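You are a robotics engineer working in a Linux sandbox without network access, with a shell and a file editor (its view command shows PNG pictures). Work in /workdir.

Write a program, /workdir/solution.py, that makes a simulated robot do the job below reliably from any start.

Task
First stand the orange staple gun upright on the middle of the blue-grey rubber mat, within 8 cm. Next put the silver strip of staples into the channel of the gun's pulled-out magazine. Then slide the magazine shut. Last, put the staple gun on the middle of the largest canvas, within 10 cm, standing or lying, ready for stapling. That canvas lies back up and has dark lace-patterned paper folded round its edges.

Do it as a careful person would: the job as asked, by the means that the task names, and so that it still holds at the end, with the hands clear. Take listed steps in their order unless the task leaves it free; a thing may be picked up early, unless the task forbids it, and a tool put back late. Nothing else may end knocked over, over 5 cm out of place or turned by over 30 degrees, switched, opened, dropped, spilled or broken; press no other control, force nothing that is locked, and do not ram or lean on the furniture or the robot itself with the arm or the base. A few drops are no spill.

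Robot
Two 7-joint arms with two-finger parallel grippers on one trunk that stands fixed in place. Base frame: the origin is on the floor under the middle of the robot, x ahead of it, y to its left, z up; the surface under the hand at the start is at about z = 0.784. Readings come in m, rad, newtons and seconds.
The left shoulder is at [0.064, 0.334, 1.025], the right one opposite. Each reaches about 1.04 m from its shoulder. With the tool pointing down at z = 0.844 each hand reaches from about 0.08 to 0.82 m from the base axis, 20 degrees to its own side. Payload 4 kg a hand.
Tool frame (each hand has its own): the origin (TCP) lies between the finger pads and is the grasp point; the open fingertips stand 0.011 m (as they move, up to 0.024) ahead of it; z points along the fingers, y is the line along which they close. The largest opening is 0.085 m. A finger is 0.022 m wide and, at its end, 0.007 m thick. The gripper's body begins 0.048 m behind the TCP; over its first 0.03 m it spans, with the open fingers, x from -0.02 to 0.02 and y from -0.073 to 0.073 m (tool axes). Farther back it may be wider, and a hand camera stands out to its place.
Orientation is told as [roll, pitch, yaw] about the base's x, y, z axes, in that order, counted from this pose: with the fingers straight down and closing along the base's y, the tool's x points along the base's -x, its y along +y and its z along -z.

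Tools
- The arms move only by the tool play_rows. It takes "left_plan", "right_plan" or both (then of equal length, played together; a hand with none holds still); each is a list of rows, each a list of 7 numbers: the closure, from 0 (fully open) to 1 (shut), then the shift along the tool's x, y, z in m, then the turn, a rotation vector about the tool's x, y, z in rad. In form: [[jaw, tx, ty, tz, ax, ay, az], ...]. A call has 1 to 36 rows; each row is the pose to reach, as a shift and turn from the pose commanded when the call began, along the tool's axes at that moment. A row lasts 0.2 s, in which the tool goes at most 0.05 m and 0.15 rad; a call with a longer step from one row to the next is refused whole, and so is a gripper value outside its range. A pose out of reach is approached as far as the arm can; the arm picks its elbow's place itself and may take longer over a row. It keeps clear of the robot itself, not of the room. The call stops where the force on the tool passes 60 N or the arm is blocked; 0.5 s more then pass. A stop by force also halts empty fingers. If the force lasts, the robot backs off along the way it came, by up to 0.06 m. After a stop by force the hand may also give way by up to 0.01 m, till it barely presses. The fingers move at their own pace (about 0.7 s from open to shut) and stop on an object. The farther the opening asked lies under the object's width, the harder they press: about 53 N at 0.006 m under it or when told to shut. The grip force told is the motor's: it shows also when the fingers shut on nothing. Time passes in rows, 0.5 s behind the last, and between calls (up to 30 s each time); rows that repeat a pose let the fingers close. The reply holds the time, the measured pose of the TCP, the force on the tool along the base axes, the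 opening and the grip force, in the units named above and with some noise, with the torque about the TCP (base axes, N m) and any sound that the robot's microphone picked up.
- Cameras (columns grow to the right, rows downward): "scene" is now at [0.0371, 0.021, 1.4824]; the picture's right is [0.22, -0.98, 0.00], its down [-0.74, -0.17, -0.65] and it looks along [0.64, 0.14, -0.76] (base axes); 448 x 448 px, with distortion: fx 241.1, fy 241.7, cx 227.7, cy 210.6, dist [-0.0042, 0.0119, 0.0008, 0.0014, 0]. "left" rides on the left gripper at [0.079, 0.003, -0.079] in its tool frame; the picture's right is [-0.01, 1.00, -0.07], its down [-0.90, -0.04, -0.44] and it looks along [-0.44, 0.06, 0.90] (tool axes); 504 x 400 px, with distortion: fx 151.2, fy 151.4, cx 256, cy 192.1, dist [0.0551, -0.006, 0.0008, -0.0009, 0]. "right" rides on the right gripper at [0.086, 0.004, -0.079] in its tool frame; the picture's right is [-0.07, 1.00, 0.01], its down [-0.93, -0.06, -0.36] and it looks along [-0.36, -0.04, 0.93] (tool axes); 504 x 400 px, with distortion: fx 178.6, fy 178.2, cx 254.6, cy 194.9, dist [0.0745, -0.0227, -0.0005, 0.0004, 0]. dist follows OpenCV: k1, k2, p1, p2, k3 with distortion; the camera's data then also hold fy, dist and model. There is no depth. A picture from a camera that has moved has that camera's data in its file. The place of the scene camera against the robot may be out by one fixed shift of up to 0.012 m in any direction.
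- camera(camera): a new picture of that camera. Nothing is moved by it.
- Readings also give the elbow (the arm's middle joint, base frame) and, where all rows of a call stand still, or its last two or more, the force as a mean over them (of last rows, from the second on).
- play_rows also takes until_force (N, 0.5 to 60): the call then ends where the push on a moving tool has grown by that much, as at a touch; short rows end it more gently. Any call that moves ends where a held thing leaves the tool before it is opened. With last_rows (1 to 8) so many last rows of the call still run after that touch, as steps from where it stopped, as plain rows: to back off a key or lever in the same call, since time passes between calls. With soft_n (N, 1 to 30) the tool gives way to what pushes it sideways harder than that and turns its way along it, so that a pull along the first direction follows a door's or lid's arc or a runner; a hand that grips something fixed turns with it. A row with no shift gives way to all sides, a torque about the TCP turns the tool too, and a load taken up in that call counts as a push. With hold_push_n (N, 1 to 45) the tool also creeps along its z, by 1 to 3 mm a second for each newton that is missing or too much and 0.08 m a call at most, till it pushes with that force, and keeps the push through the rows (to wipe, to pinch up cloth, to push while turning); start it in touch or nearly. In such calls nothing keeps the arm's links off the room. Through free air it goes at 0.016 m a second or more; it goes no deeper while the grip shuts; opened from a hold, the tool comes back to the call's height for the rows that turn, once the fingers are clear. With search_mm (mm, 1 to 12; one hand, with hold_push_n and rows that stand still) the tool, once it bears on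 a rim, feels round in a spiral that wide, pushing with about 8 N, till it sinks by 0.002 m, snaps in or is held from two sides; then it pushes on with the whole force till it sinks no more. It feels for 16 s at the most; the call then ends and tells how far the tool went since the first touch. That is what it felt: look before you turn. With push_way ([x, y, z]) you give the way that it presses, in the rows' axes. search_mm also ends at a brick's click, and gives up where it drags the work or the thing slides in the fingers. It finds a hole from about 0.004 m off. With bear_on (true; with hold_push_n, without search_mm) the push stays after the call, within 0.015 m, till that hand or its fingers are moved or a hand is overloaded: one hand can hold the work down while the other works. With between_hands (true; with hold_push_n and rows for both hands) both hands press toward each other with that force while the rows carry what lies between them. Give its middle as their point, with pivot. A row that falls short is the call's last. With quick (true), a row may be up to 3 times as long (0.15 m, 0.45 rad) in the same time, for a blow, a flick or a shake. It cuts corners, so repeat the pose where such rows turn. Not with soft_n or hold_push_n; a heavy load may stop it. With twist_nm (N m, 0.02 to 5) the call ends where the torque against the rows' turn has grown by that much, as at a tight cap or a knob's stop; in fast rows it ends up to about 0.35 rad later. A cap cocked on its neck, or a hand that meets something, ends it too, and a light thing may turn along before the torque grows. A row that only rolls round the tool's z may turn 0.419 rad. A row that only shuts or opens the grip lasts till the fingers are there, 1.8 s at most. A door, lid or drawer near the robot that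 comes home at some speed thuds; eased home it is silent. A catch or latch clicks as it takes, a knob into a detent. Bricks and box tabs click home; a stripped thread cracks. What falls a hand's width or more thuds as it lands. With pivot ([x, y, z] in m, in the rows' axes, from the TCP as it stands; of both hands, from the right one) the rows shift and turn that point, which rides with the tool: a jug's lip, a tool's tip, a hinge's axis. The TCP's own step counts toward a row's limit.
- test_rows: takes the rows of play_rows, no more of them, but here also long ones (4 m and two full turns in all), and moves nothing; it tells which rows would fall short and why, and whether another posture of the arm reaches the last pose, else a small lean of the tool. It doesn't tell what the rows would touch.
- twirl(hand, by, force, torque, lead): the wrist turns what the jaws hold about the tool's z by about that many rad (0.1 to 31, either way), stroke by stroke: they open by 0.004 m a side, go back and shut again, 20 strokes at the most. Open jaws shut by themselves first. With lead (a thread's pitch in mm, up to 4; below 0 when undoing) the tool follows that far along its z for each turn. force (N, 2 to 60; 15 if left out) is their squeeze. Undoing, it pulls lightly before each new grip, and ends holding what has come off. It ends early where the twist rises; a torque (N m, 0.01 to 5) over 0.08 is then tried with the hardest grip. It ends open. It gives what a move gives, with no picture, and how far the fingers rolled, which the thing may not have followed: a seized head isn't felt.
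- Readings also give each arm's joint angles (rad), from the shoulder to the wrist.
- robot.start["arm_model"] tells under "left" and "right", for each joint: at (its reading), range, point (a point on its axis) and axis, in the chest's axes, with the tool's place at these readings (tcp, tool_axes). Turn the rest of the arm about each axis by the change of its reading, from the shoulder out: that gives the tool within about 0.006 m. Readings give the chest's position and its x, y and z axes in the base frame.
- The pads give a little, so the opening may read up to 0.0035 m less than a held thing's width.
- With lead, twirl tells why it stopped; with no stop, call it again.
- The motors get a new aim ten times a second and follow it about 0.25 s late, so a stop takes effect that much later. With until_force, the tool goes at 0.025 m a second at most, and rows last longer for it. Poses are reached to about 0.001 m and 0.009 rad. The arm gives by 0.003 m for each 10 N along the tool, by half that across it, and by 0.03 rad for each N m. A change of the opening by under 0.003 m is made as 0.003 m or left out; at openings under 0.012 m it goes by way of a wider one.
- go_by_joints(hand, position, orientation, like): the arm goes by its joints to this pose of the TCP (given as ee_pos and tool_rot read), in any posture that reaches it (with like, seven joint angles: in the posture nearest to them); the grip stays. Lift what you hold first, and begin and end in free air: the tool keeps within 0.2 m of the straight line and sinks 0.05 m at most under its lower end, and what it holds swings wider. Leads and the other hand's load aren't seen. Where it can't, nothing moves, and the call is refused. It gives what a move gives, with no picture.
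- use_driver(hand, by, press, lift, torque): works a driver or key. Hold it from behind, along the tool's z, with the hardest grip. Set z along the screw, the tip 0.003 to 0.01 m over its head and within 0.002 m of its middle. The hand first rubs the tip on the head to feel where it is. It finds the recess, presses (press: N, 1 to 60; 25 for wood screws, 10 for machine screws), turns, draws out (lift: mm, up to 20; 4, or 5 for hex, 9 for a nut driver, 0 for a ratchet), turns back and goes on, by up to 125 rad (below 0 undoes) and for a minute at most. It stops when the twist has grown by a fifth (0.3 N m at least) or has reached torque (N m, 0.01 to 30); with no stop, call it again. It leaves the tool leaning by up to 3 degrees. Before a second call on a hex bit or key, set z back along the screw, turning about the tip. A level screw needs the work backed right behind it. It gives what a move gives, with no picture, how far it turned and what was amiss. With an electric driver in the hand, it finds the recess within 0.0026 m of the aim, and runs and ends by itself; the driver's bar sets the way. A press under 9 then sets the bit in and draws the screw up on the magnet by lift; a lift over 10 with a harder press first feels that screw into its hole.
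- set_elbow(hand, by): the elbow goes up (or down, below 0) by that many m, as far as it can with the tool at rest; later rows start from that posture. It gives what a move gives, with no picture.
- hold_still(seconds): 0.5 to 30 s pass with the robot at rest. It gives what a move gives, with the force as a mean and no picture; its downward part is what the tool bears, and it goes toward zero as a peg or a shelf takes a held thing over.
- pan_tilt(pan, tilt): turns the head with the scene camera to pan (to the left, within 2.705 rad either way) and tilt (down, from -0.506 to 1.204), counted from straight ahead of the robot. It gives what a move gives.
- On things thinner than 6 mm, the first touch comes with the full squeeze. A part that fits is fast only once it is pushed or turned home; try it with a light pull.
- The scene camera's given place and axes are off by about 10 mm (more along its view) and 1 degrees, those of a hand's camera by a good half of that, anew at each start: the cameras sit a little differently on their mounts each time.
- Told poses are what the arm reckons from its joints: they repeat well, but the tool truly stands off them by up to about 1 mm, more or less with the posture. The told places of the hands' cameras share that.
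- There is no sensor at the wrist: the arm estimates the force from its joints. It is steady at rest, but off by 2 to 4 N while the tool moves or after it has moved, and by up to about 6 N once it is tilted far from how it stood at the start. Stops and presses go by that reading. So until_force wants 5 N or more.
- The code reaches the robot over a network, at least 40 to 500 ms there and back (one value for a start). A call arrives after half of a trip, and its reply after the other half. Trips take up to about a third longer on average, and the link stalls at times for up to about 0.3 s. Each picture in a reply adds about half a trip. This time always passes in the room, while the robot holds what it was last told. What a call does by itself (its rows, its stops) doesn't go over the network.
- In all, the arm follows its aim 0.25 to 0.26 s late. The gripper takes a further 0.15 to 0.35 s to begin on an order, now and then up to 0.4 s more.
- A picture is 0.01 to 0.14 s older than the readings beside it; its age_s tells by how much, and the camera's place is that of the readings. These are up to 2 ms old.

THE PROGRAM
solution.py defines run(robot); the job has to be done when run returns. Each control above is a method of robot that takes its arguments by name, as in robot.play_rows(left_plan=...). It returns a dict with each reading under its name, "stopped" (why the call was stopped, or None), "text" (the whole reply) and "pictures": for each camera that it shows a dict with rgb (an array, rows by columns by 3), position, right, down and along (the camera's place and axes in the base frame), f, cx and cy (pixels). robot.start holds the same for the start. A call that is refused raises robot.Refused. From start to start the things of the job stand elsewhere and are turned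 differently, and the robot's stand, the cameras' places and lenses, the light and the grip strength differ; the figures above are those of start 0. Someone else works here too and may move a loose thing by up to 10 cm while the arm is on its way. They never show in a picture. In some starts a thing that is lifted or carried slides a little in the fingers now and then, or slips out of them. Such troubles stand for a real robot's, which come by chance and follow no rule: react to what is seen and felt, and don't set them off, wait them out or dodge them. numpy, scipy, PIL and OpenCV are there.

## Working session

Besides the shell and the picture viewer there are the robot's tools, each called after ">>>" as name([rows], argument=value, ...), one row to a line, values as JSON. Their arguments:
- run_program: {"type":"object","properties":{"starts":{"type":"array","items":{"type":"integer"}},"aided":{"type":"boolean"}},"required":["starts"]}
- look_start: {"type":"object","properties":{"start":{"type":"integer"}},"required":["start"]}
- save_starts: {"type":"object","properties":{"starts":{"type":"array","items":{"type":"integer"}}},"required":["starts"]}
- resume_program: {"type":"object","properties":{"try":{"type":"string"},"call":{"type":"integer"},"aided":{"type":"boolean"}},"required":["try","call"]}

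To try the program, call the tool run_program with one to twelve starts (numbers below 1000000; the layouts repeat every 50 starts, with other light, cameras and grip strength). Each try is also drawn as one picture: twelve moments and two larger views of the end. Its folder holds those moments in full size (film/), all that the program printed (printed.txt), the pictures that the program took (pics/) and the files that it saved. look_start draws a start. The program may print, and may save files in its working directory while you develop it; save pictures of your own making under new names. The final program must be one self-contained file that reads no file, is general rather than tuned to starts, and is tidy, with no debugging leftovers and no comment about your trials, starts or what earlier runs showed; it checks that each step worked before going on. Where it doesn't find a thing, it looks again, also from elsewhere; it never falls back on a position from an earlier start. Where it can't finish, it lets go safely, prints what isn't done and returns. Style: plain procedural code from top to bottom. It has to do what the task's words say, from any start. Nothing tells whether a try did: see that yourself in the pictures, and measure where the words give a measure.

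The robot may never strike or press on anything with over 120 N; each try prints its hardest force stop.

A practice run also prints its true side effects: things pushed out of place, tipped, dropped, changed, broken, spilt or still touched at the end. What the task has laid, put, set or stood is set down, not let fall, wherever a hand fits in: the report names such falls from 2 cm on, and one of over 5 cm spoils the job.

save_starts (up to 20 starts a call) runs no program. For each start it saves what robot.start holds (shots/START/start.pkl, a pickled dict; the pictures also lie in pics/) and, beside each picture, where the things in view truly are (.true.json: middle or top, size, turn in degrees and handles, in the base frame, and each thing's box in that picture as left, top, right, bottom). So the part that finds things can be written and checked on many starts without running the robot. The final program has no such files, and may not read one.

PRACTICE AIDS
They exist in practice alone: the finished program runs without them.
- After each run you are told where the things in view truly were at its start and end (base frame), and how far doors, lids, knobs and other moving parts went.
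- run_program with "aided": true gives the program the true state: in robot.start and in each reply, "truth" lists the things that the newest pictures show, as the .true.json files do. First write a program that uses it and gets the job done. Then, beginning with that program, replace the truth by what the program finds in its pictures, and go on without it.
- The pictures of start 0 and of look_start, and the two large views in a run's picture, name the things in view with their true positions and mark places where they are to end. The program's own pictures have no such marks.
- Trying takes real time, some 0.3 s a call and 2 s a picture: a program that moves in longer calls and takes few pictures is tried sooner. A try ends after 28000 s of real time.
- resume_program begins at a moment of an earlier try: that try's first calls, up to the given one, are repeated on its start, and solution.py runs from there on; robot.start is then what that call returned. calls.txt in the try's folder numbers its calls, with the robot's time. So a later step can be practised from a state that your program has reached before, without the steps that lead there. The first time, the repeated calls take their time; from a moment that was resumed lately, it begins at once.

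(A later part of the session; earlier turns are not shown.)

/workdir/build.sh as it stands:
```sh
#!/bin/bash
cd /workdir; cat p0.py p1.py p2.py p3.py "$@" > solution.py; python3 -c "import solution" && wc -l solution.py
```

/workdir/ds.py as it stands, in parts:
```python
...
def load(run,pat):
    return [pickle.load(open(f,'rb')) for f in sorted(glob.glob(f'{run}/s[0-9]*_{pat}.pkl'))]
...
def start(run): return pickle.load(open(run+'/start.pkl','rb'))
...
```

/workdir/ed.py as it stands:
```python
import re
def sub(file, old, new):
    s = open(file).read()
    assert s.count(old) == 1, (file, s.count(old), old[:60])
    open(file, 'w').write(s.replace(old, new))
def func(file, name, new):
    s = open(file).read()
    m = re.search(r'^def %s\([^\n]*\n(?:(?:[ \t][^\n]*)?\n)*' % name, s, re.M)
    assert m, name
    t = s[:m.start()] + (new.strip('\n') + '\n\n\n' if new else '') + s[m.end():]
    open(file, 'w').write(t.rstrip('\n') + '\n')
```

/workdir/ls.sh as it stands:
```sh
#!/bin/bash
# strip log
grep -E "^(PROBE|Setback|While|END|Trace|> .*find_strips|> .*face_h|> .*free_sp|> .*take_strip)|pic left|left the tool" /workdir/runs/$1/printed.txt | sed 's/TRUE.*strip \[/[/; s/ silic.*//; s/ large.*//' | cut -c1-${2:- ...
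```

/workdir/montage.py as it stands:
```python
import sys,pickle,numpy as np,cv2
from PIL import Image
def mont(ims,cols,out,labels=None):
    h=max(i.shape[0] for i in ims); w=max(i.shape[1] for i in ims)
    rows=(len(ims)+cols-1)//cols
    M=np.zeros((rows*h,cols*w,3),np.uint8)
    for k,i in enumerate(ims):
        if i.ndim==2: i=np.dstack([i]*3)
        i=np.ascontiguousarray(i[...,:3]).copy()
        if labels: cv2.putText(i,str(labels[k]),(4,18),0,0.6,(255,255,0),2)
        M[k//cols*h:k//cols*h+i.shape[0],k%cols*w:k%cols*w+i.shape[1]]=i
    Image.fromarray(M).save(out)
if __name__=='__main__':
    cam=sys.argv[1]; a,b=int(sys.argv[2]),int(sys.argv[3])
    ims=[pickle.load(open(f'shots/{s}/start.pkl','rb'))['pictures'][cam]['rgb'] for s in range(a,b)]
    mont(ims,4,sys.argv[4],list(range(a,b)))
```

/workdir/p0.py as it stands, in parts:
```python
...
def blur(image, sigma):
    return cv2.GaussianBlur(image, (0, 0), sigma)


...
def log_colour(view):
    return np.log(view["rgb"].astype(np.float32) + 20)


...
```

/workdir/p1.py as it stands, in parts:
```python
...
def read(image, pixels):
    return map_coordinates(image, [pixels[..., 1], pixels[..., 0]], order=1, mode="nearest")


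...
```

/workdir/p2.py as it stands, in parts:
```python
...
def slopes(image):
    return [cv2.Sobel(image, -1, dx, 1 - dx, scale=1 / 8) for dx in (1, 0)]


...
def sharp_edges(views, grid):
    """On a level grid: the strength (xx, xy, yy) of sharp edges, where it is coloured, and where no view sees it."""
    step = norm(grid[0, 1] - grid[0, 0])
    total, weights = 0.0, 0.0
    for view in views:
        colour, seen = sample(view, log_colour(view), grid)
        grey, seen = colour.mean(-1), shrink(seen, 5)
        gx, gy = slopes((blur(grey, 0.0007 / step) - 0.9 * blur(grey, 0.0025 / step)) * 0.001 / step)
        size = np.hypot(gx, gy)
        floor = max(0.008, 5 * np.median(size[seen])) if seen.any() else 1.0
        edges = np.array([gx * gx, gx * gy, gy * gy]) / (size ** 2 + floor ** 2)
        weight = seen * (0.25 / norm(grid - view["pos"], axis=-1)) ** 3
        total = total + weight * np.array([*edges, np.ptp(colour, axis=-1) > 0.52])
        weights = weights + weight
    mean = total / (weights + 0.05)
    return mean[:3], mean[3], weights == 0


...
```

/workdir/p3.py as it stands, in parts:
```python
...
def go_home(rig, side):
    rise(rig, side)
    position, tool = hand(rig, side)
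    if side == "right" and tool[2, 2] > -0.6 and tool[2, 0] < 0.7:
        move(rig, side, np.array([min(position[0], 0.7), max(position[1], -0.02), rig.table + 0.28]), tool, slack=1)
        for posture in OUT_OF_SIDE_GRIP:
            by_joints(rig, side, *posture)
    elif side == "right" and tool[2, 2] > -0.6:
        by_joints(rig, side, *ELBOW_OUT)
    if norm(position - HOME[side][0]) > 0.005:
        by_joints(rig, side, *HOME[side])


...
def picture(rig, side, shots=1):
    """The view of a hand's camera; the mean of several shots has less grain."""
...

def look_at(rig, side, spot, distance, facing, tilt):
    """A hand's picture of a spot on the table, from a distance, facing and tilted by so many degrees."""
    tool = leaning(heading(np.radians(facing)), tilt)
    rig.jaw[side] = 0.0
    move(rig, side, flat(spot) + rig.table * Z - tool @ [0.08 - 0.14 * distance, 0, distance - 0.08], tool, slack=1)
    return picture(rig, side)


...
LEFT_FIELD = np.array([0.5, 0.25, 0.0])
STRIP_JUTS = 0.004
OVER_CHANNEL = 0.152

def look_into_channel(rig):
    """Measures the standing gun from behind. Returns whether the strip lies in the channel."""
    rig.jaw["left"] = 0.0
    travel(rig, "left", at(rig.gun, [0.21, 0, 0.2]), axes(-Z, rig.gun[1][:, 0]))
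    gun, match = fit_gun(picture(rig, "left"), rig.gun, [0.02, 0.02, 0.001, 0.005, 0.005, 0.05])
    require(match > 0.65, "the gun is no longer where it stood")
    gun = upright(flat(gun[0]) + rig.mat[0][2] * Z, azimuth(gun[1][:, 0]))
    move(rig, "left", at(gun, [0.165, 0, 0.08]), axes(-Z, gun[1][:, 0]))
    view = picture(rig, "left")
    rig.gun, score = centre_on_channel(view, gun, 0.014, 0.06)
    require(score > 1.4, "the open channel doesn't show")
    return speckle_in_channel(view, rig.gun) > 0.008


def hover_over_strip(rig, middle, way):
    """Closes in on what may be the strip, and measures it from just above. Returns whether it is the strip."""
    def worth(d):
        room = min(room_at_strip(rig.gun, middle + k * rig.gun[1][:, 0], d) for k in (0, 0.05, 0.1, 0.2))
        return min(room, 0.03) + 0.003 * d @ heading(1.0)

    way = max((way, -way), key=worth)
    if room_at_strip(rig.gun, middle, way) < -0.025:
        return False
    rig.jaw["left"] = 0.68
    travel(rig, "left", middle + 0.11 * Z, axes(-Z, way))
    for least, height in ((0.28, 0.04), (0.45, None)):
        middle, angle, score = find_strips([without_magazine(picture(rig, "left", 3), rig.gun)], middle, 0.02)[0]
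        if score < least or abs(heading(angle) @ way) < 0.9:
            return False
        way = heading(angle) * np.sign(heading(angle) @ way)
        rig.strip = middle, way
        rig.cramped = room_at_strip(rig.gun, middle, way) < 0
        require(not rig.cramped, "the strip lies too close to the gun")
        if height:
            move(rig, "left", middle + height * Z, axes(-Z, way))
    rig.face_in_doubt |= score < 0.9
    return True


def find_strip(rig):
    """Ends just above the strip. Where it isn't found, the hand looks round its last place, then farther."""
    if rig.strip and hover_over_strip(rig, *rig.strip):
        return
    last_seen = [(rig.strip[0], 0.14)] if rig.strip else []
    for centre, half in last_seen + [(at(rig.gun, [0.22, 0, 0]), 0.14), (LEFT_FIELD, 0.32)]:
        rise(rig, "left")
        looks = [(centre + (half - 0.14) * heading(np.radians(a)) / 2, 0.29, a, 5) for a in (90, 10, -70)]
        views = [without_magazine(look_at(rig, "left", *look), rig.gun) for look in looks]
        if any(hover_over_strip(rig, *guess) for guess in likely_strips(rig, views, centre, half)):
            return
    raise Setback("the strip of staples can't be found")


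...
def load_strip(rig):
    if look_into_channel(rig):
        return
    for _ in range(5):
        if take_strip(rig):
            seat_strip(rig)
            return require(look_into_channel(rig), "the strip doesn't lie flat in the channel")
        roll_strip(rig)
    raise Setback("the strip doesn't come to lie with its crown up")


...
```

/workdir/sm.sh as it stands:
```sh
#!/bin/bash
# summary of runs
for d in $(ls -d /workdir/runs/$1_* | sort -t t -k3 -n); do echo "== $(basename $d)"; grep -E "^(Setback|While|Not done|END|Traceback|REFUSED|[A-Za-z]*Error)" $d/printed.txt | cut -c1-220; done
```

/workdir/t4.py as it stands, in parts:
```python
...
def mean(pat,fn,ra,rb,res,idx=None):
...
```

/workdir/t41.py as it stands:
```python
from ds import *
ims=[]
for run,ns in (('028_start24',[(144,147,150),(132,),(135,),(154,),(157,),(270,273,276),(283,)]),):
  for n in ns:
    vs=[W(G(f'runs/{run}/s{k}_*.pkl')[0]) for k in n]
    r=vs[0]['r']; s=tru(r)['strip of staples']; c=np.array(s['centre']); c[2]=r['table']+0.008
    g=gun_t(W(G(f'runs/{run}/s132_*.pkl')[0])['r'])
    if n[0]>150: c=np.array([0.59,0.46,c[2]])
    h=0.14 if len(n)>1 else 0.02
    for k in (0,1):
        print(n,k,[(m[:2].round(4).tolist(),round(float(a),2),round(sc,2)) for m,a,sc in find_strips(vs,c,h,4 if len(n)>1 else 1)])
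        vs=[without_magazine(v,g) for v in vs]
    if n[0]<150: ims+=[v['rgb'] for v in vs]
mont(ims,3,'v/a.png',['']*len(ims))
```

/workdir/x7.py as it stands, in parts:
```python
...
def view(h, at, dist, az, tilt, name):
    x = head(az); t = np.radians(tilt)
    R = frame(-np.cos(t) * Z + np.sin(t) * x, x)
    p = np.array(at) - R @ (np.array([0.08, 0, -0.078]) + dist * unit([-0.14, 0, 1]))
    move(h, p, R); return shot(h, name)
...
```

```bash
cd /workdir && r=$(ls runs | tail -1); ./sm.sh ${r%_*}; ./ls.sh $r 100 | uniq -f1 | head -70
```

```text
== 035_start5
END t 868.0 calls 283
   24 pic left [0.54, 0.255, 0.795] -91.0/90
> hover_over_strip/find_strips (([0.542  0.2538 0.797 ] 0.0000 0.5427)) 2.5s
   29 pic left [0.54, 0.255, 0.795] -91.0/90
> hover_over_strip/find_strips (([0.5348 0.253  0.797 ] 0.0000 0.5127)) 2.5s
> take_strip/find_strip None 5.2s
> x/take_strip False 5.2s
   59 pic left [0.539, 0.272, 0.793] 91.0/180
> hover_over_strip/find_strips (([0.5411 0.2695 0.7969] 0.1047 0.5327)) 2.7s
   64 pic left [0.539, 0.272, 0.793] 91.0/180
> hover_over_strip/find_strips (([0.5435 0.2727 0.7969] 0.0349 0.8909)) 2.8s
> take_strip/find_strip None 5.7s
> take_strip/crown_is_up False 0.0s
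   88 pic left TRUE 
> hover_over_strip/find_strips (([0.5419 0.2719 0.7969] 0.0698 0.6005)) 2.5s
   93 pic left TRUE 
> hover_over_strip/find_strips (([0.5435 0.2727 0.7969] 0.0349 1.0946)) 2.4s
> take_strip/find_strip None 5.1s
> x/take_strip False 10.8s
   130 pic left [0.542, 0.255, 0.795] -88.0/90
> hover_over_strip/find_strips (([0.5421 0.2549 0.7971] 0.0349 0.5421)) 2.7s
   135 pic left [0.542, 0.255, 0.795] -88.0/90
> hover_over_strip/find_strips (([0.5373 0.2533 0.7971] 0.0349 0.5360)) 2.6s
> take_strip/find_strip None 5.5s
> x/take_strip False 5.5s
   169 pic left [0.541, 0.258, 0.793] -90.0/0
> hover_over_strip/find_strips (([0.5413 0.2582 0.7972] 0.0000 0.6624)) 2.5s
   174 pic left [0.541, 0.258, 0.793] -90.0/0
> hover_over_strip/find_strips (([0.5405 0.2574 0.7972] 0.0000 0.8832)) 2.4s
> take_strip/find_strip None 5.1s
> take_strip/crown_is_up True 0.0s
   199 pic left [0.541, 0.258, 0.793] -90.0/0
> hover_over_strip/find_strips (([0.5405 0.2582 0.7972] 0.0000 0.6866)) 2.5s
   204 pic left [0.541, 0.258, 0.793] -90.0/0
> hover_over_strip/find_strips (([0.5405 0.2574 0.7972] 0.0000 0.8613)) 2.6s
> take_strip/find_strip None 5.3s
> x/take_strip True 10.4s
   233 pic left [0.541, 0.26, 0.793] 85.0/180
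> hover_over_strip/find_strips (([0.544  0.2569 0.7974] 3.0718 0.6805)) 2.4s
   238 pic left [0.541, 0.26, 0.793] 85.0/180
> hover_over_strip/find_strips (([0.5448 0.2593 0.7974] 3.0369 0.8199)) 2.5s
> take_strip/find_strip None 5.0s
> take_strip/crown_is_up False 0.0s
   262 pic left [0.542, 0.261, 0.793] 84.0/180
> hover_over_strip/find_strips (([0.5456 0.2617 0.7974] 3.0369 0.7681)) 2.4s
   267 pic left [0.542, 0.261, 0.793] 84.0/180
> hover_over_strip/find_strips (([0.5464 0.2593 0.7974] 3.0718 0.8324)) 2.6s
> take_strip/find_strip None 5.2s
> x/take_strip False 10.2s
END t 868.0 calls 283
```

```bash
cd /workdir && for d in runs/01[6789]_* runs/0[23]*_start*; do x=$(grep -E "speckle_in_channel" $d/printed.txt | awk '{printf "%.1f ", $3*1000}'); c=$(grep -E "centre_on_channel" $d/printed.txt | sed 's/.*\]) //; s/).*//' | awk '{printf "%.1f ", $1}'); [ -n "$x" ] && echo "${d#runs/} $x | $c"; done
```

```text
016_start0 2.8 26.6  | 2.5 1.9 2.6 
016_start10 2.3 25.0  | 2.2 1.7 2.3 
016_start3 4.0 23.7  | 2.4 2.1 2.5 
016_start5 4.2 16.1  | 2.1 1.7 1.7 1.8 
017_start14 2.9 23.9  | 2.2 2.0 2.3 
017_start19 3.1 19.0  | 2.3 1.9 2.2 
017_start3 3.4 25.1  | 2.4 1.9 2.6 
017_start5 3.9 16.3  | 2.0 1.8 2.0 
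020_start14 3.6 3.5 25.2  | 2.3 2.2 1.9 2.2 
020_start15 2.9 21.9  | 2.5 2.1 2.0 2.2 2.4 
020_start22 2.6 19.6  | 2.3 2.0 2.3 
020_start29 1.5 22.0  | 2.4 2.0 1.9 2.3 
020_start33 3.5 15.3  | 2.0 1.9 1.8 
020_start5 3.8 14.4  | 2.1 1.7 2.1 
024_start2 2.1 22.5  | 2.5 1.9 2.1 2.5 
024_start24 1.4 20.1  | 2.5 2.2 2.4 
024_start33 3.7 14.3  | 2.1 1.8 1.9 
024_start4 3.4 10.0  | 1.7 1.6 1.5 
024_start5 4.2 3.3 3.3 3.4 3.7 3.6 3.9  | 2.1 2.2 2.1 2.1 2.2 2.2 2.1 
024_start6 4.2 3.1 4.5 3.9 3.5 4.0 3.5 4.5  | 2.5 2.5 2.5 2.5 2.5 2.5 2.5 2.5 
025_start5 4.4 3.7 2.5  | 2.0 2.1 0.2 2.0 
028_start14 3.8 21.3  | 2.2 2.0 2.2 
028_start2 1.9 24.0  | 2.5 2.0 2.4 
028_start24 1.5 1.2 1.1 1.1 1.5 1.3 1.4 1.7  | 2.5 2.5 2.5 2.5 2.5 2.5 2.5 2.5 
028_start33 3.6 14.2  | 1.9 1.8 1.8 1.8 
028_start38 3.5 21.6  | 2.5 2.2 2.3 
028_start5 3.5 16.0  | 2.0 1.6 1.8 
029_start0 2.4 27.1  | 2.5 2.0 2.4 
029_start15 3.3 19.8  | 2.4 2.0 2.2 
029_start24 1.4 20.1  | 2.5 2.0 2.3 
029_start29 1.6 23.8  | 2.4 1.9 1.9 2.3 
029_start33 3.6 4.8  | 1.9 1.8 
029_start6 4.2 22.3  | 2.5 2.2 2.5 
032_start33 4.4 3.8 14.9  | 1.8 1.9 1.9 1.7 
033_start5 5.1 4.4 4.9 6.2 4.9 6.0 5.9 5.8  | 1.8 2.1 2.1 1.7 1.8 1.8 1.9 1.8 
```

```bash
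cd /workdir && python3 - <<'E'
from ed import *
sub('p3.py','picture(rig, "left", 3)','picture(rig, "left", FINE)')
sub('p3.py','def look_at(rig, side, spot, distance, facing, tilt):','def look_at(rig, side, spot, distance, facing, tilt, shots=1):')
sub('p3.py','''tool, slack=1)
    return picture(rig, side)''','''tool, slack=1)
    return picture(rig, side, shots)''')
sub('p3.py','look_at(rig, "left", *look), rig.gun)','look_at(rig, "left", *look, FINE), rig.gun)')
s=open('p3.py').read(); assert s.count('view = picture(rig, "left")')==2
open('p3.py','w').write(s.replace('view = picture(rig, "left")','view = picture(rig, "left", FINE)'))
sub('p3.py','STRIP_JUTS = 0.004\n','FINE = 4\nSTRIP_JUTS = 0.004\n')
sub('p3.py','> 0.008\n','> 0.0057\n')
sub('p3.py','''    for _ in range(5):
        if take_strip''','''    for _ in range(9):
        if take_strip''')
E
sed -i 's/FINE/FINE_SHOTS/g' p3.py; ./build.sh dbg.py
```

```text
1271 solution.py
```

>>> save_starts(starts=[120,121,122,123,124,125,126,127,128,129,130,131,132,133,134,135,136,137,138,139])

```text
shots/120: start.pkl, pics/000_scene.true.json, pics/000_right.true.json, pics/000_left.true.json
shots/121: start.pkl, pics/000_scene.true.json, pics/000_right.true.json, pics/000_left.true.json
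shots/122: start.pkl, pics/000_scene.true.json, pics/000_right.true.json, pics/000_left.true.json
shots/123: start.pkl, pics/000_scene.true.json, pics/000_right.true.json, pics/000_left.true.json
shots/124: start.pkl, pics/000_scene.true.json, pics/000_right.true.json, pics/000_left.true.json
shots/125: start.pkl, pics/000_scene.true.json, pics/000_right.true.json, pics/000_left.true.json
shots/126: start.pkl, pics/000_scene.true.json, pics/000_right.true.json, pics/000_left.true.json
shots/127: start.pkl, pics/000_scene.true.json, pics/000_right.true.json, pics/000_left.true.json
shots/128: start.pkl, pics/000_scene.true.json, pics/000_right.true.json, pics/000_left.true.json
shots/129: start.pkl, pics/000_scene.true.json, pics/000_right.true.json, pics/000_left.true.json
shots/130: start.pkl, pics/000_scene.true.json, pics/000_right.true.json, pics/000_left.true.json
shots/131: start.pkl, pics/000_scene.true.json, pics/000_right.true.json, pics/000_left.true.json
shots/132: start.pkl, pics/000_scene.true.json, pics/000_right.true.json, pics/000_left.true.json
shots/133: start.pkl, pics/000_scene.true.json, pics/000_right.true.json, pics/000_left.true.json
shots/134: start.pkl, pics/000_scene.true.json, pics/000_right.true.json, pics/000_left.true.json
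shots/135: start.pkl, pics/000_scene.true.json, pics/000_right.true.json, pics/000_left.true.json
shots/136: start.pkl, pics/000_scene.true.json, pics/000_right.true.json, pics/000_left.true.json
shots/137: start.pkl, pics/000_scene.true.json, pics/000_right.true.json, pics/000_left.true.json
shots/138: start.pkl, pics/000_scene.true.json, pics/000_right.true.json, pics/000_left.true.json
shots/139: start.pkl, pics/000_scene.true.json, pics/000_right.true.json, pics/000_left.true.json
```

>>> save_starts(starts=[220,221,222,223,224,225,226,227,228,229,230,231,232,233,234,235,236,237,238,239])

```text
shots/220: start.pkl, pics/000_scene.true.json, pics/000_right.true.json, pics/000_left.true.json
shots/221: start.pkl, pics/000_scene.true.json, pics/000_right.true.json, pics/000_left.true.json
shots/222: start.pkl, pics/000_scene.true.json, pics/000_right.true.json, pics/000_left.true.json
shots/223: start.pkl, pics/000_scene.true.json, pics/000_right.true.json, pics/000_left.true.json
shots/224: start.pkl, pics/000_scene.true.json, pics/000_right.true.json, pics/000_left.true.json
shots/225: start.pkl, pics/000_scene.true.json, pics/000_right.true.json, pics/000_left.true.json
shots/226: start.pkl, pics/000_scene.true.json, pics/000_right.true.json, pics/000_left.true.json
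shots/227: start.pkl, pics/000_scene.true.json, pics/000_right.true.json, pics/000_left.true.json
shots/228: start.pkl, pics/000_scene.true.json, pics/000_right.true.json, pics/000_left.true.json
shots/229: start.pkl, pics/000_scene.true.json, pics/000_right.true.json, pics/000_left.true.json
shots/230: start.pkl, pics/000_scene.true.json, pics/000_right.true.json, pics/000_left.true.json
shots/231: start.pkl, pics/000_scene.true.json, pics/000_right.true.json, pics/000_left.true.json
shots/232: start.pkl, pics/000_scene.true.json, pics/000_right.true.json, pics/000_left.true.json
shots/233: start.pkl, pics/000_scene.true.json, pics/000_right.true.json, pics/000_left.true.json
shots/234: start.pkl, pics/000_scene.true.json, pics/000_right.true.json, pics/000_left.true.json
shots/235: start.pkl, pics/000_scene.true.json, pics/000_right.true.json, pics/000_left.true.json
shots/236: start.pkl, pics/000_scene.true.json, pics/000_right.true.json, pics/000_left.true.json
shots/237: start.pkl, pics/000_scene.true.json, pics/000_right.true.json, pics/000_left.true.json
shots/238: start.pkl, pics/000_scene.true.json, pics/000_right.true.json, pics/000_left.true.json
shots/239: start.pkl, pics/000_scene.true.json, pics/000_right.true.json, pics/000_left.true.json
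```

```bash
cd /workdir && cat > t46.py <<'E'
from ds import *
rows=[]
for s in sorted(map(int,os.listdir('shots'))):
    r=pickle.load(open(f'shots/{s}/start.pkl','rb')); o=[s]
    for c in ('left','right'):
        im=r['pictures'][c]['rgb'].astype(np.float32); g=im.mean(-1)
        g1=np.hypot(*slopes(blur(g,0.6))); g2=np.hypot(*slopes(blur(g,2.0)))
        m=(g2>np.percentile(g2,97))&(g1>=cv2.dilate(g1,np.ones((3,3)))*0.97)
        sharp=np.median(g1[m]/g2[m]); noise=np.median(np.abs(g-blur(g,1.0))[380:,150:350])
        med=np.median(im[:200].reshape(-1,3),0)
        o+=[sharp,noise,np.median(g[:200]),np.log(med[0]/med[2]),(g>245).mean()]
    rows.append(o)
A=np.array(rows); N=['','Lsharp','Lnoise','Lbright','Lcast','Lsat','Rsharp','Rnoise','Rbright','Rcast','Rsat']
for k in range(1,11):
    i=np.argsort(A[:,k]); print(N[k],'lo',[(int(A[j,0]),round(A[j,k],2).item()) for j in i[:5]],'hi',[(int(A[j,0]),round(A[j,k],2).item()) for j in i[-4:]], 's4',A[4,k].round(2),'s5',A[5,k].round(2))
E
python3 t46.py
```

```text
Lsharp lo [(123, 1.72), (4, 1.74), (9, 1.79), (226, 1.79), (137, 1.79)] hi [(234, 2.31), (225, 2.35), (237, 2.37), (129, 2.39)] s4 1.74 s5 1.99
Lnoise lo [(28, 0.32), (17, 0.33), (237, 0.33), (8, 0.33), (3012, 0.35)] hi [(4013, 1.96), (134, 2.12), (14, 2.19), (900018, 2.31)] s4 0.78 s5 1.07
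Lbright lo [(130, 101.67), (131, 122.67), (11, 124.67), (3012, 128.33), (23, 131.33)] hi [(50, 202.67), (15, 203.33), (18, 207.67), (238, 217.33)] s4 151.67 s5 152.67
Lcast lo [(1010, -0.42), (29, -0.38), (222, -0.37), (101, -0.37), (121, -0.37)] hi [(231, -0.11), (37, -0.11), (15, -0.1), (356, -0.1)] s4 -0.22 s5 -0.11
Lsat lo [(10, 0.0), (11, 0.0), (28, 0.0), (23, 0.0), (25, 0.0)] hi [(21, 0.18), (15, 0.19), (134, 0.2), (238, 0.25)] s4 0.0 s5 0.01
Rsharp lo [(232, 1.68), (50, 1.69), (21, 1.7), (17, 1.72), (135, 1.75)] hi [(34, 2.34), (0, 2.36), (130, 2.4), (126, 2.4)] s4 1.85 s5 1.77
Rnoise lo [(239, 0.31), (13, 0.33), (121, 0.33), (225, 0.4), (356, 0.42)] hi [(34, 1.77), (1, 1.77), (233, 1.99), (227, 2.01)] s4 0.47 s5 1.0
Rbright lo [(137, 107.33), (130, 128.0), (29, 132.0), (220, 135.0), (900018, 136.0)] hi [(224, 207.0), (16, 213.0), (15, 214.33), (50, 222.33)] s4 164.67 s5 157.33
Rcast lo [(0, -0.43), (80017, -0.42), (220, -0.41), (238, -0.41), (138, -0.39)] hi [(122, -0.12), (9, -0.11), (15, -0.1), (1010, -0.1)] s4 -0.22 s5 -0.33
Rsat lo [(5, 0.0), (12, 0.0), (9, 0.0), (8, 0.0), (29, 0.0)] hi [(38, 0.15), (139, 0.16), (15, 0.18), (60015, 0.19)] s4 0.0 s5 0.0
```

```bash
cd /workdir && python3 - <<'E'
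from ed import *
sub('p2.py','''        total = total + weight * np.array([*edges, np.ptp(colour, axis=-1) > 0.52])''','''        coloured = np.ptp(colour - np.median(log_colour(view)[view["free"] > 0], 0), axis=-1) > 0.5
        total = total + weight * np.array([*edges, coloured])''')
E
python3 t41.py | grep ") 1 "; ./build.sh dbg.py
```

```text
(144, 147, 150) 1 [([0.401, 0.2402], 1.54, 0.71), ([0.2618, 0.125], 3.07, 0.3), ([0.5186, 0.3446], 1.88, 0.29), ([0.3446, 0.1142], 2.93, 0.26)]
(132,) 1 [([0.4018, 0.2398], 1.5, 1.01)]
(135,) 1 [([0.401, 0.2398], 1.54, 1.14)]
(154,) 1 [([0.5716, 0.4488], 2.55, 0.33)]
(157,) 1 [([0.5708, 0.4512], 2.48, 0.04)]
(270, 273, 276) 1 [([0.6836, 0.5944], 1.54, 0.5), ([0.7124, 0.3892], 0.91, 0.41), ([0.6128, 0.5476], 1.33, 0.39), ([0.728, 0.4324], 1.54, 0.38)]
(283,) 1 [([0.6092, 0.444], 1.33, -0.07)]
1272 solution.py
```

>>> run_program(starts=[123,900018,130,238,1010,232,134,227], aided=true)

```text
start 123: the program ran to its end; ended at 325 s after 192 calls; force stops 0; side effects: none; picture: runs/038_start123/film.png
truly, at the start (base frame, m): staple gun middle [0.494, -0.276, 0.8], turned 163.0 degrees; iron rest top [0.388, -0.056, 0.791], turned 97.0 degrees; strip of staples middle [0.594, 0.134, 0.789], turned -30.0 degrees; staple channel top [0.442, -0.128, 0.803], turned 163.0 degrees; staple magazine middle [0.447, -0.111, 0.803], slid to 0.0949 (shut 0.0, open 0.095); large canvas middle [0.837, -0.01, 0.794], turned 157.0 degrees; silicone iron rest middle [0.388, -0.056, 0.788], turned 97.0 degrees; staple gun lever middle [0.571, -0.272, 0.798], turned to -0.0 degrees (shut 0.0, open 27.0)
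truly, at the end (base frame, m): staple gun middle [0.826, -0.014, 0.846], turned -67.0 degrees; iron rest top [0.388, -0.056, 0.791], turned 97.0 degrees; strip of staples middle [12.702, -31.268, -99.991], turned -1.0 degrees; staple channel top [0.873, 0.006, 0.79], turned -67.0 degrees; staple magazine middle [0.889, 0.012, 0.794], slid to 0.0 (shut 0.0, open 0.095); large canvas middle [0.837, -0.01, 0.794], turned 157.0 degrees; staple box middle [0.553, 0.536, 0.795], turned -118.0 degrees; staple lifter middle [0.623, 0.436, 0.796], turned -8.0 degrees; pine offcut middle [0.582, 0.654, 0.795], turned 1.0 degrees; silicone iron rest middle [0.388, -0.056, 0.788], turned 97.0 degrees
truly, parts that move: staple magazine slides from 0 (shut) to 95 (open) mm: 94.9 at the start, -0 to 94.9 on the way, 0 at the end; staple gun lever turns from 0 (shut) to 27 (open) degrees: -0 at the start, -0 to -0 on the way, -0 at the end

start 900018: the program ran to its end; ended at 378 s after 200 calls; force stops 0; side effects: none; picture: runs/038_start900018/film.png
truly, at the start (base frame, m): staple gun middle [0.52, -0.249, 0.791], turned -163.0 degrees; iron rest top [0.368, -0.038, 0.782], turned -5.0 degrees; strip of staples middle [0.331, 0.314, 0.781], turned -95.0 degrees; staple channel top [0.474, -0.099, 0.791], turned -163.0 degrees; staple magazine middle [0.48, -0.083, 0.791], slid to 0.095 (shut 0.0, open 0.095); large canvas middle [0.765, 0.078, 0.785], turned 94.0 degrees; staple gun lever middle [0.597, -0.248, 0.79], turned to -0.0 degrees (shut 0.0, open 27.0); silicone iron rest middle [0.368, -0.038, 0.78], turned -5.0 degrees; staple lifter middle [0.679, 0.457, 0.788], turned -10.0 degrees; black lace paper middle [0.763, 0.079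, 0.781], its own corners [[0.927, -0.046, 0.794], [0.897, 0.24, 0.799], [0.602, 0.22, 0.777], [0.622, -0.067, 0.796]], 86% lying open; staple box middle [0.629, 0.557, 0.787], turned -48.0 degrees; claw hammer middle [0.77, 0.344, 0.791], turned 8.0 degrees
truly, at the end (base frame, m): staple gun middle [0.757, 0.075, 0.838], turned -39.0 degrees; iron rest top [0.368, -0.038, 0.782], turned -5.0 degrees; strip of staples middle [11.482, -31.705, -99.999], turned 0.0 degrees; staple channel top [0.79, 0.115, 0.781], turned -39.0 degrees; staple magazine middle [0.8, 0.128, 0.786], slid to 0.0 (shut 0.0, open 0.095); large canvas middle [0.765, 0.078, 0.785], turned 94.0 degrees; staple box middle [0.629, 0.557, 0.787], turned -48.0 degrees; staple lifter middle [0.679, 0.457, 0.788], turned -10.0 degrees; silicone iron rest middle [0.368, -0.038, 0.78], turned -5.0 degrees; pine offcut middle [0.63, 0.703, 0.787], turned -47.0 degrees
truly, parts that move: staple magazine slides from 0 (shut) to 95 (open) mm: 95 at the start, -0 to 95 on the way, 0 at the end; staple gun lever turns from 0 (shut) to 27 (open) degrees: -0 at the start, -0 to 0.1 on the way, -0 at the end

start 130: the program ran to its end; ended at 378 s after 214 calls; force stops 0; side effects: none; picture: runs/038_start130/film.png
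truly, at the start (base frame, m): staple gun middle [0.515, -0.335, 0.791], turned 160.0 degrees; iron rest top [0.489, -0.039, 0.782], turned 51.0 degrees; strip of staples middle [0.487, 0.339, 0.78], turned -45.0 degrees; staple channel top [0.47, -0.185, 0.794], turned 160.0 degrees; staple magazine middle [0.476, -0.169, 0.794], slid to 0.0948 (shut 0.0, open 0.095); large canvas middle [0.872, -0.085, 0.785], turned 79.0 degrees; silicone iron rest middle [0.489, -0.039, 0.779], turned 51.0 degrees; staple gun lever middle [0.592, -0.336, 0.789], turned to -0.0 degrees (shut 0.0, open 27.0)
truly, at the end (base frame, m): staple gun middle [0.865, -0.089, 0.837], turned -53.0 degrees; iron rest top [0.489, -0.039, 0.782], turned 51.0 degrees; strip of staples middle [11.166, -31.898, -100.0], turned -1.0 degrees; staple channel top [0.906, -0.058, 0.781], turned -53.0 degrees; staple magazine middle [0.92, -0.048, 0.785], slid to 0.0 (shut 0.0, open 0.095); large canvas middle [0.872, -0.085, 0.785], turned 79.0 degrees; staple box middle [0.618, 0.469, 0.786], turned -88.0 degrees; pine offcut middle [0.619, 0.603, 0.786], turned 1.0 degrees; silicone iron rest middle [0.489, -0.039, 0.779], turned 51.0 degrees; staple lifter middle [0.685, 0.364, 0.787], turned -19.0 degrees; sanding block middle [0.663, 0.711, 0.791], turned -10.0 degrees
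truly, parts that move: staple magazine slides from 0 (shut) to 95 (open) mm: 94.8 at the start, -0 to 95 on the way, 0 at the end; staple gun lever turns from 0 (shut) to 27 (open) degrees: -0 at the start, -0 to -0 on the way, -0 at the end

start 238: the program ran to its end; ended at 321 s after 202 calls; force stops 0; side effects: none; picture: runs/038_start238/film.png
truly, at the start (base frame, m): staple gun middle [0.498, -0.216, 0.8], turned -165.0 degrees; iron rest top [0.454, 0.108, 0.791], turned -107.0 degrees; strip of staples middle [0.513, 0.291, 0.79], turned -170.0 degrees; staple channel top [0.458, -0.064, 0.8], turned -165.0 degrees; staple magazine middle [0.464, -0.048, 0.8], slid to 0.095 (shut 0.0, open 0.095); large canvas middle [0.924, 0.024, 0.794], turned -10.0 degrees; silicone iron rest middle [0.454, 0.108, 0.789], turned -107.0 degrees; staple gun lever middle [0.575, -0.218, 0.799], turned to -0.0 degrees (shut 0.0, open 27.0)
truly, at the end (base frame, m): staple gun middle [0.922, 0.019, 0.847], turned -52.0 degrees; iron rest top [0.454, 0.108, 0.791], turned -107.0 degrees; strip of staples middle [10.158, -32.095, -99.99], turned -179.0 degrees; staple channel top [0.962, 0.05, 0.79], turned -52.0 degrees; staple magazine middle [0.976, 0.06, 0.795], slid to 0.0 (shut 0.0, open 0.095); large canvas middle [0.924, 0.024, 0.794], turned -10.0 degrees; staple lifter middle [0.686, 0.472, 0.797], turned 5.0 degrees; staple box middle [0.638, 0.586, 0.796], turned -68.0 degrees; small canvas middle [0.597, -0.639, 0.795], turned -92.0 degrees; teal dotted cotton middle [0.597, -0.64, 0.786], its own corners [[0.466, -0.496, 0.786], [0.454, -0.766, 0.786], [0.725, -0.781, 0.786], [0.737, -0.511, 0.787]], 100% lying open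; pine offcut middle [0.622, 0.722, 0.796], turned -21.0 degrees
truly, parts that move: staple magazine slides from 0 (shut) to 95 (open) mm: 95 at the start, 0 to 95 on the way, 0 at the end; staple gun lever turns from 0 (shut) to 27 (open) degrees: -0 at the start, -0 to -0 on the way, -0 at the end

start 1010: the program ran to its end; ended at 403 s after 187 calls; force stops 0; side effects: none; picture: runs/038_start1010/film.png
truly, at the start (base frame, m): staple gun middle [0.545, -0.19, 0.793], turned -154.0 degrees; iron rest top [0.347, -0.011, 0.785], turned 12.0 degrees; strip of staples middle [0.282, 0.249, 0.783], turned -171.0 degrees; staple channel top [0.476, -0.05, 0.793], turned -154.0 degrees; staple magazine middle [0.479, -0.032, 0.793], slid to 0.095 (shut 0.0, open 0.095); large canvas middle [0.832, 0.109, 0.788], turned -65.0 degrees; silicone iron rest middle [0.347, -0.011, 0.782], turned 12.0 degrees; staple gun lever middle [0.621, -0.178, 0.793], turned to -0.0 degrees (shut 0.0, open 27.0)
truly, at the end (base frame, m): staple gun middle [0.832, 0.105, 0.84], turned -35.0 degrees; iron rest top [0.346, -0.01, 0.785], turned 12.0 degrees; strip of staples middle [16.201, -29.593, -99.997], turned -180.0 degrees; staple channel top [0.861, 0.147, 0.784], turned -35.0 degrees; staple magazine middle [0.871, 0.16, 0.788], slid to 0.0 (shut 0.0, open 0.095); large canvas middle [0.832, 0.109, 0.788], turned -65.0 degrees; staple box middle [0.521, 0.606, 0.789], turned -89.0 degrees; staple lifter middle [0.599, 0.52, 0.79], turned 9.0 degrees; pine offcut middle [0.52, 0.747, 0.789], turned -21.0 degrees; silicone iron rest middle [0.346, -0.01, 0.782], turned 12.0 degrees
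truly, parts that move: staple magazine slides from 0 (shut) to 95 (open) mm: 95 at the start, 0 to 95 on the way, 0 at the end; staple gun lever turns from 0 (shut) to 27 (open) degrees: -0 at the start, -0 to -0 on the way, -0 at the end

start 232: the program ran to its end; ended at 375 s after 195 calls; force stops 0; side effects: none; picture: runs/038_start232/film.png
truly, at the start (base frame, m): staple gun middle [0.506, -0.294, 0.784], turned -160.0 degrees; iron rest top [0.404, 0.056, 0.776], turned 106.0 degrees; strip of staples middle [0.473, 0.402, 0.774], turned 74.0 degrees; staple channel top [0.452, -0.147, 0.784], turned -160.0 degrees; staple magazine middle [0.457, -0.13, 0.784], slid to 0.095 (shut 0.0, open 0.095); large canvas middle [0.898, -0.009, 0.779], turned 81.0 degrees; staple gun lever middle [0.583, -0.289, 0.784], turned to -0.0 degrees (shut 0.0, open 27.0); silicone iron rest middle [0.404, 0.056, 0.773], turned 106.0 degrees; staple lifter middle [0.627, 0.411, 0.781], turned 9.0 degrees; claw hammer middle [0.684, 0.276, 0.784], turned 12.0 degrees; staple box middle [0.551, 0.514, 0.78], turned -120.0 degrees
truly, at the end (base frame, m): staple gun middle [0.89, -0.004, 0.831], turned -53.0 degrees; iron rest top [0.404, 0.056, 0.776], turned 106.0 degrees; strip of staples middle [13.149, -31.112, -100.006], turned 178.0 degrees; staple channel top [0.931, 0.027, 0.775], turned -53.0 degrees; staple magazine middle [0.944, 0.038, 0.779], slid to 0.0 (shut 0.0, open 0.095); large canvas middle [0.898, -0.009, 0.779], turned 81.0 degrees; staple box middle [0.551, 0.514, 0.78], turned -120.0 degrees; pine offcut middle [0.537, 0.656, 0.78], turned -15.0 degrees; staple lifter middle [0.627, 0.411, 0.781], turned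 9.0 degrees; sanding block middle [0.588, 0.76, 0.785], turned -6.0 degrees
truly, parts that move: staple magazine slides from 0 (shut) to 95 (open) mm: 95 at the start, 0 to 95 on the way, 0 at the end; staple gun lever turns from 0 (shut) to 27 (open) degrees: -0 at the start, -0 to -0 on the way, -0 at the end

start 134: the program ran to its end; ended at 362 s after 191 calls; force stops 0; side effects: none; picture: runs/038_start134/film.png
truly, at the start (base frame, m): staple gun middle [0.508, -0.21, 0.789], turned -156.0 degrees; iron rest top [0.377, 0.165, 0.781], turned -84.0 degrees; strip of staples middle [0.448, 0.44, 0.779], turned -8.0 degrees; staple channel top [0.445, -0.067, 0.789], turned -156.0 degrees; staple magazine middle [0.449, -0.05, 0.789], slid to 0.095 (shut 0.0, open 0.095); large canvas middle [0.785, 0.075, 0.784], turned -46.0 degrees; staple gun lever middle [0.584, -0.201, 0.789], turned to -0.0 degrees (shut 0.0, open 27.0); silicone iron rest middle [0.377, 0.165, 0.778], turned -84.0 degrees; staple lifter middle [0.594, 0.511, 0.787], turned -1.0 degrees; claw hammer middle [0.639, 0.381, 0.789], turned 17.0 degrees
truly, at the end (base frame, m): staple gun middle [0.787, 0.072, 0.836], turned -80.0 degrees; iron rest top [0.377, 0.165, 0.781], turned -84.0 degrees; strip of staples middle [15.066, -30.172, -100.001], turned 1.0 degrees; staple magazine middle [0.854, 0.083, 0.784], slid to 0.0 (shut 0.0, open 0.095); large canvas middle [0.786, 0.075, 0.784], turned -46.0 degrees; staple lifter middle [0.594, 0.511, 0.787], turned -1.0 degrees; staple box middle [0.529, 0.603, 0.785], turned -52.0 degrees; pine offcut middle [0.521, 0.737, 0.785], turned -12.0 degrees; silicone iron rest middle [0.377, 0.165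, 0.778], turned -84.0 degrees; small canvas middle [0.672, -0.613, 0.784], turned -83.0 degrees; sanding block middle [0.524, 0.847, 0.79], turned -2.0 degrees; teal dotted cotton middle [0.673, -0.613, 0.776], its own corners [[0.521, -0.492, 0.776], [0.551, -0.761, 0.776], [0.821, -0.732, 0.776], [0.791, -0.464, 0.776]], 100% lying open
truly, parts that move: staple magazine slides from 0 (shut) to 95 (open) mm: 95 at the start, -0 to 95 on the way, 0 at the end; staple gun lever turns from 0 (shut) to 27 (open) degrees: -0 at the start, -0 to -0 on the way, -0 at the end

start 227: the program ran to its end; ended at 330 s after 195 calls; force stops 0; side effects: none; picture: runs/038_start227/film.png
truly, at the start (base frame, m): staple gun middle [0.517, -0.251, 0.801], turned 169.0 degrees; iron rest top [0.428, 0.03, 0.792], turned -29.0 degrees; strip of staples middle [0.291, 0.224, 0.79], turned -105.0 degrees; staple channel top [0.451, -0.11, 0.804], turned 169.0 degrees; staple magazine middle [0.454, -0.093, 0.804], slid to 0.0948 (shut 0.0, open 0.095); large canvas middle [0.809, 0.048, 0.795], turned 30.0 degrees; staple gun lever middle [0.594, -0.24, 0.799], turned to -0.0 degrees (shut 0.0, open 27.0); silicone iron rest middle [0.428, 0.03, 0.789], turned -29.0 degrees
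truly, at the end (base frame, m): staple gun middle [0.806, 0.048, 0.847], turned -82.0 degrees; iron rest top [0.428, 0.029, 0.792], turned -29.0 degrees; strip of staples middle [15.878, -29.81, -99.99], turned -1.0 degrees; staple magazine middle [0.874, 0.057, 0.795], slid to 0.0 (shut 0.0, open 0.095); large canvas middle [0.81, 0.048, 0.795], turned 30.0 degrees; staple box middle [0.512, 0.563, 0.796], turned -88.0 degrees; staple lifter middle [0.573, 0.475, 0.797], turned -9.0 degrees; pine offcut middle [0.473, 0.689, 0.796], turned -18.0 degrees; sanding block middle [0.504, 0.805, 0.801], turned -1.0 degrees; silicone iron rest middle [0.428, 0.029, 0.789], turned -29.0 degrees
truly, parts that move: staple magazine slides from 0 (shut) to 95 (open) mm: 94.8 at the start, -0 to 95 on the way, 0 at the end; staple gun lever turns from 0 (shut) to 27 (open) degrees: -0 at the start, -0 to -0 on the way, -0 at the end
```

```bash
cd /workdir && cat > mg.sh <<'E'
#!/bin/bash
# margins
for d in /workdir/runs/$1_*; do f=$d/printed.txt
x=$(grep -E "speckle_in_channel" $f | awk '{printf "%.1f ", $3*1000}'); c=$(grep -E "centre_on_channel" $f | sed 's/.*\]) //; s/).*//' | awk '{printf "%.1f ", $1}')
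g=$(grep -E "search_gun|fit_resting_gun|^> fit look" $f | sed 's/ guess.*//; s/.*\]) //; s/).*//' | awk '{printf "%.2f ", $1}')
h=$(grep -E "^> .*/find_strips" $f | sed 's/^[^]]*\] //; s/).*//' | awk '{printf "%.2f ", $2}')
k=$(grep -E "survey/calibrate" $f | sed 's/.*\] //; s/).*//' | awk '{printf "%s ", $2}')
echo "${d##*start} cal $k| strip $h| sp $x| ch $c| gun $g"; grep -E "^(Setback|While|Not done|Traceback|REFUSED|[A-Za-z]*Error)" $f | cut -c1-160; done
E
chmod +x mg.sh; r=$(ls runs | tail -1); ./mg.sh ${r%_*}
```

```text
1010 cal 907 543 | strip 0.77 1.04 1.06 | sp 2.4 19.2 | ch 2.4 2.0 2.1 | gun 0.92 0.96 0.97 0.89 0.79 0.83 0.94 0.89 0.89 0.92 
123 cal 1376 621 | strip 0.66 0.89 1.22 | sp 1.2 12.1 | ch 1.8 1.6 1.6 | gun 0.93 0.96 0.89 0.79 0.81 0.94 0.90 0.89 0.90 
130 cal 1046 673 | strip 1.40 1.16 1.34 | sp 1.5 16.5 | ch 2.2 1.9 2.0 2.1 | gun 0.93 0.36 0.94 0.95 0.82 0.79 0.78 0.94 0.93 0.83 0.88 0.81 
Setback while standing the gun on the mat: the gun is no longer where it was seen
134 cal 672 647 | strip 1.15 0.91 1.18 | sp 3.1 27.1 | ch 2.5 2.0 2.5 | gun 0.93 0.96 0.91 0.87 0.82 0.94 0.90 0.92 0.92 
227 cal 866 591 | strip 1.09 1.17 1.30 | sp 2.3 17.8 | ch 2.3 2.1 1.9 2.1 | gun 0.93 0.95 0.89 0.82 0.81 0.93 0.89 0.94 0.90 
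232 cal 1090 940 | strip 1.17 1.49 1.26 | sp 1.7 19.5 | ch 2.2 1.8 2.2 | gun 0.92 0.96 0.90 0.84 0.80 0.94 0.94 0.90 0.89 0.82 
238 cal 870 627 | strip 0.84 1.02 0.94 | sp 1.9 20.1 | ch 2.3 2.1 2.1 2.4 | gun 0.87 0.93 0.86 0.80 0.81 0.93 0.86 0.91 0.85 
900018 cal 935 599 | strip 0.92 0.93 1.18 | sp 1.9 30.8 | ch 2.6 2.1 2.5 | gun 0.92 0.17 0.82 0.97 0.96 0.89 0.84 0.84 0.95 0.90 0.93 0.91 
Setback while standing the gun on the mat: the gun is no longer where it was seen
```

```bash
cd /workdir && mkdir -p old/v5 && cp p[0-3].py old/v5/ && ls runs | wc -l; grep -E "left the tool|lost its hold" runs/*/printed.txt | grep -v Setback | sed 's/printed.txt://; s/ q\[.*el[01]...//' | cut -c1-150; grep -lE "lost its hold" runs/*/printed.txt | tr '\n' ' '; ls runs | tr '\n' ' '
```

```text
88
runs/009_start6/move left t 95.4 [0.515  0.1421 0.849 ] err [-0.0288  0.0282 -0.001 ] 0.0484 F [-0.9, -0.1, -0.4] T [-0.14, -0.07, 0.04] open 0.0 18.6
runs/016_start5/   61 play_r R t117 [0.5347, -0.2255, 0.8808] F[-0.3, 0.6, -1.6] o0.0000/14  stopped in row 4 (right hand): the held thing left the to
runs/020_start14/   105 play_r L t174 [0.4189, 0.1977, 0.8515] F[2.3, -0.9, 1.0] o0.0000/18  stopped in row 3 (left hand): the held thing left the too
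runs/024_start5/   48 play_r R t98 [0.5705, -0.25, 0.8609] F[0.2, 1.4, -1.3] o0.0000/16  stopped in row 3 (right hand): the held thing left the tool; 
runs/024_start5/   117 play_r L t211 [0.3909, 0.0854, 0.8578] F[0.8, 0.3, 2.0] o0.0000/15  stopped in row 5 (left hand): the held thing left the tool;
runs/028_start24/   120 play_r L t230 [0.3978, 0.2438, 0.8525] F[-0.5, 1.0, 0.5] o0.0000/60  stopped in row 5 (left hand): the held thing left the too
runs/028_start24/   246 play_r L t467 [0.5907, 0.4547, 0.8527] F[-0.8, 0.7, -1.9] o0.0000/74  stopped in row 3 (left hand): the held thing left the to
runs/016_start5/printed.txt runs/020_start14/printed.txt runs/024_start5/printed.txt runs/028_start24/printed.txt runs/034_start5/printed.txt 003_start0 004_start0 005_start0 006_start0 007_start0 008_start0 009_start1 009_start2 009_start3 009_start4 009_start5 009_start6 010_start1 010_start10 010_start3 010_start7 010_start8 010_start9 011_start11 011_start12 011_start13 011_start14 011_start15 011_start16 011_start17 011_start18 011_start19 011_start20 011_start21 011_start22 012_start0 012_start2 013_start2 014_start2 015_start2 016_start0 016_start10 016_start3 016_start5 017_start14 017_start19 017_start3 017_start5 018_start14 019_start14 020_start14 020_start15 020_start22 020_start29 020_start33 020_start5 021_start5 022_start5 023_start5 024_start2 024_start24 024_start33 024_start4 024_start5 024_start6 025_start5 026_start14 027_start14 028_start14 028_start2 028_start24 028_start33 028_start38 028_start5 029_start0 029_start15 029_start24 029_start29 029_start33 029_start6 030_start33 032_start33 033_start5 034_start5 035_start5 038_start1010 038_start123 038_start130 038_start134 038_start227 038_start232 038_start238 038_start900018 
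```

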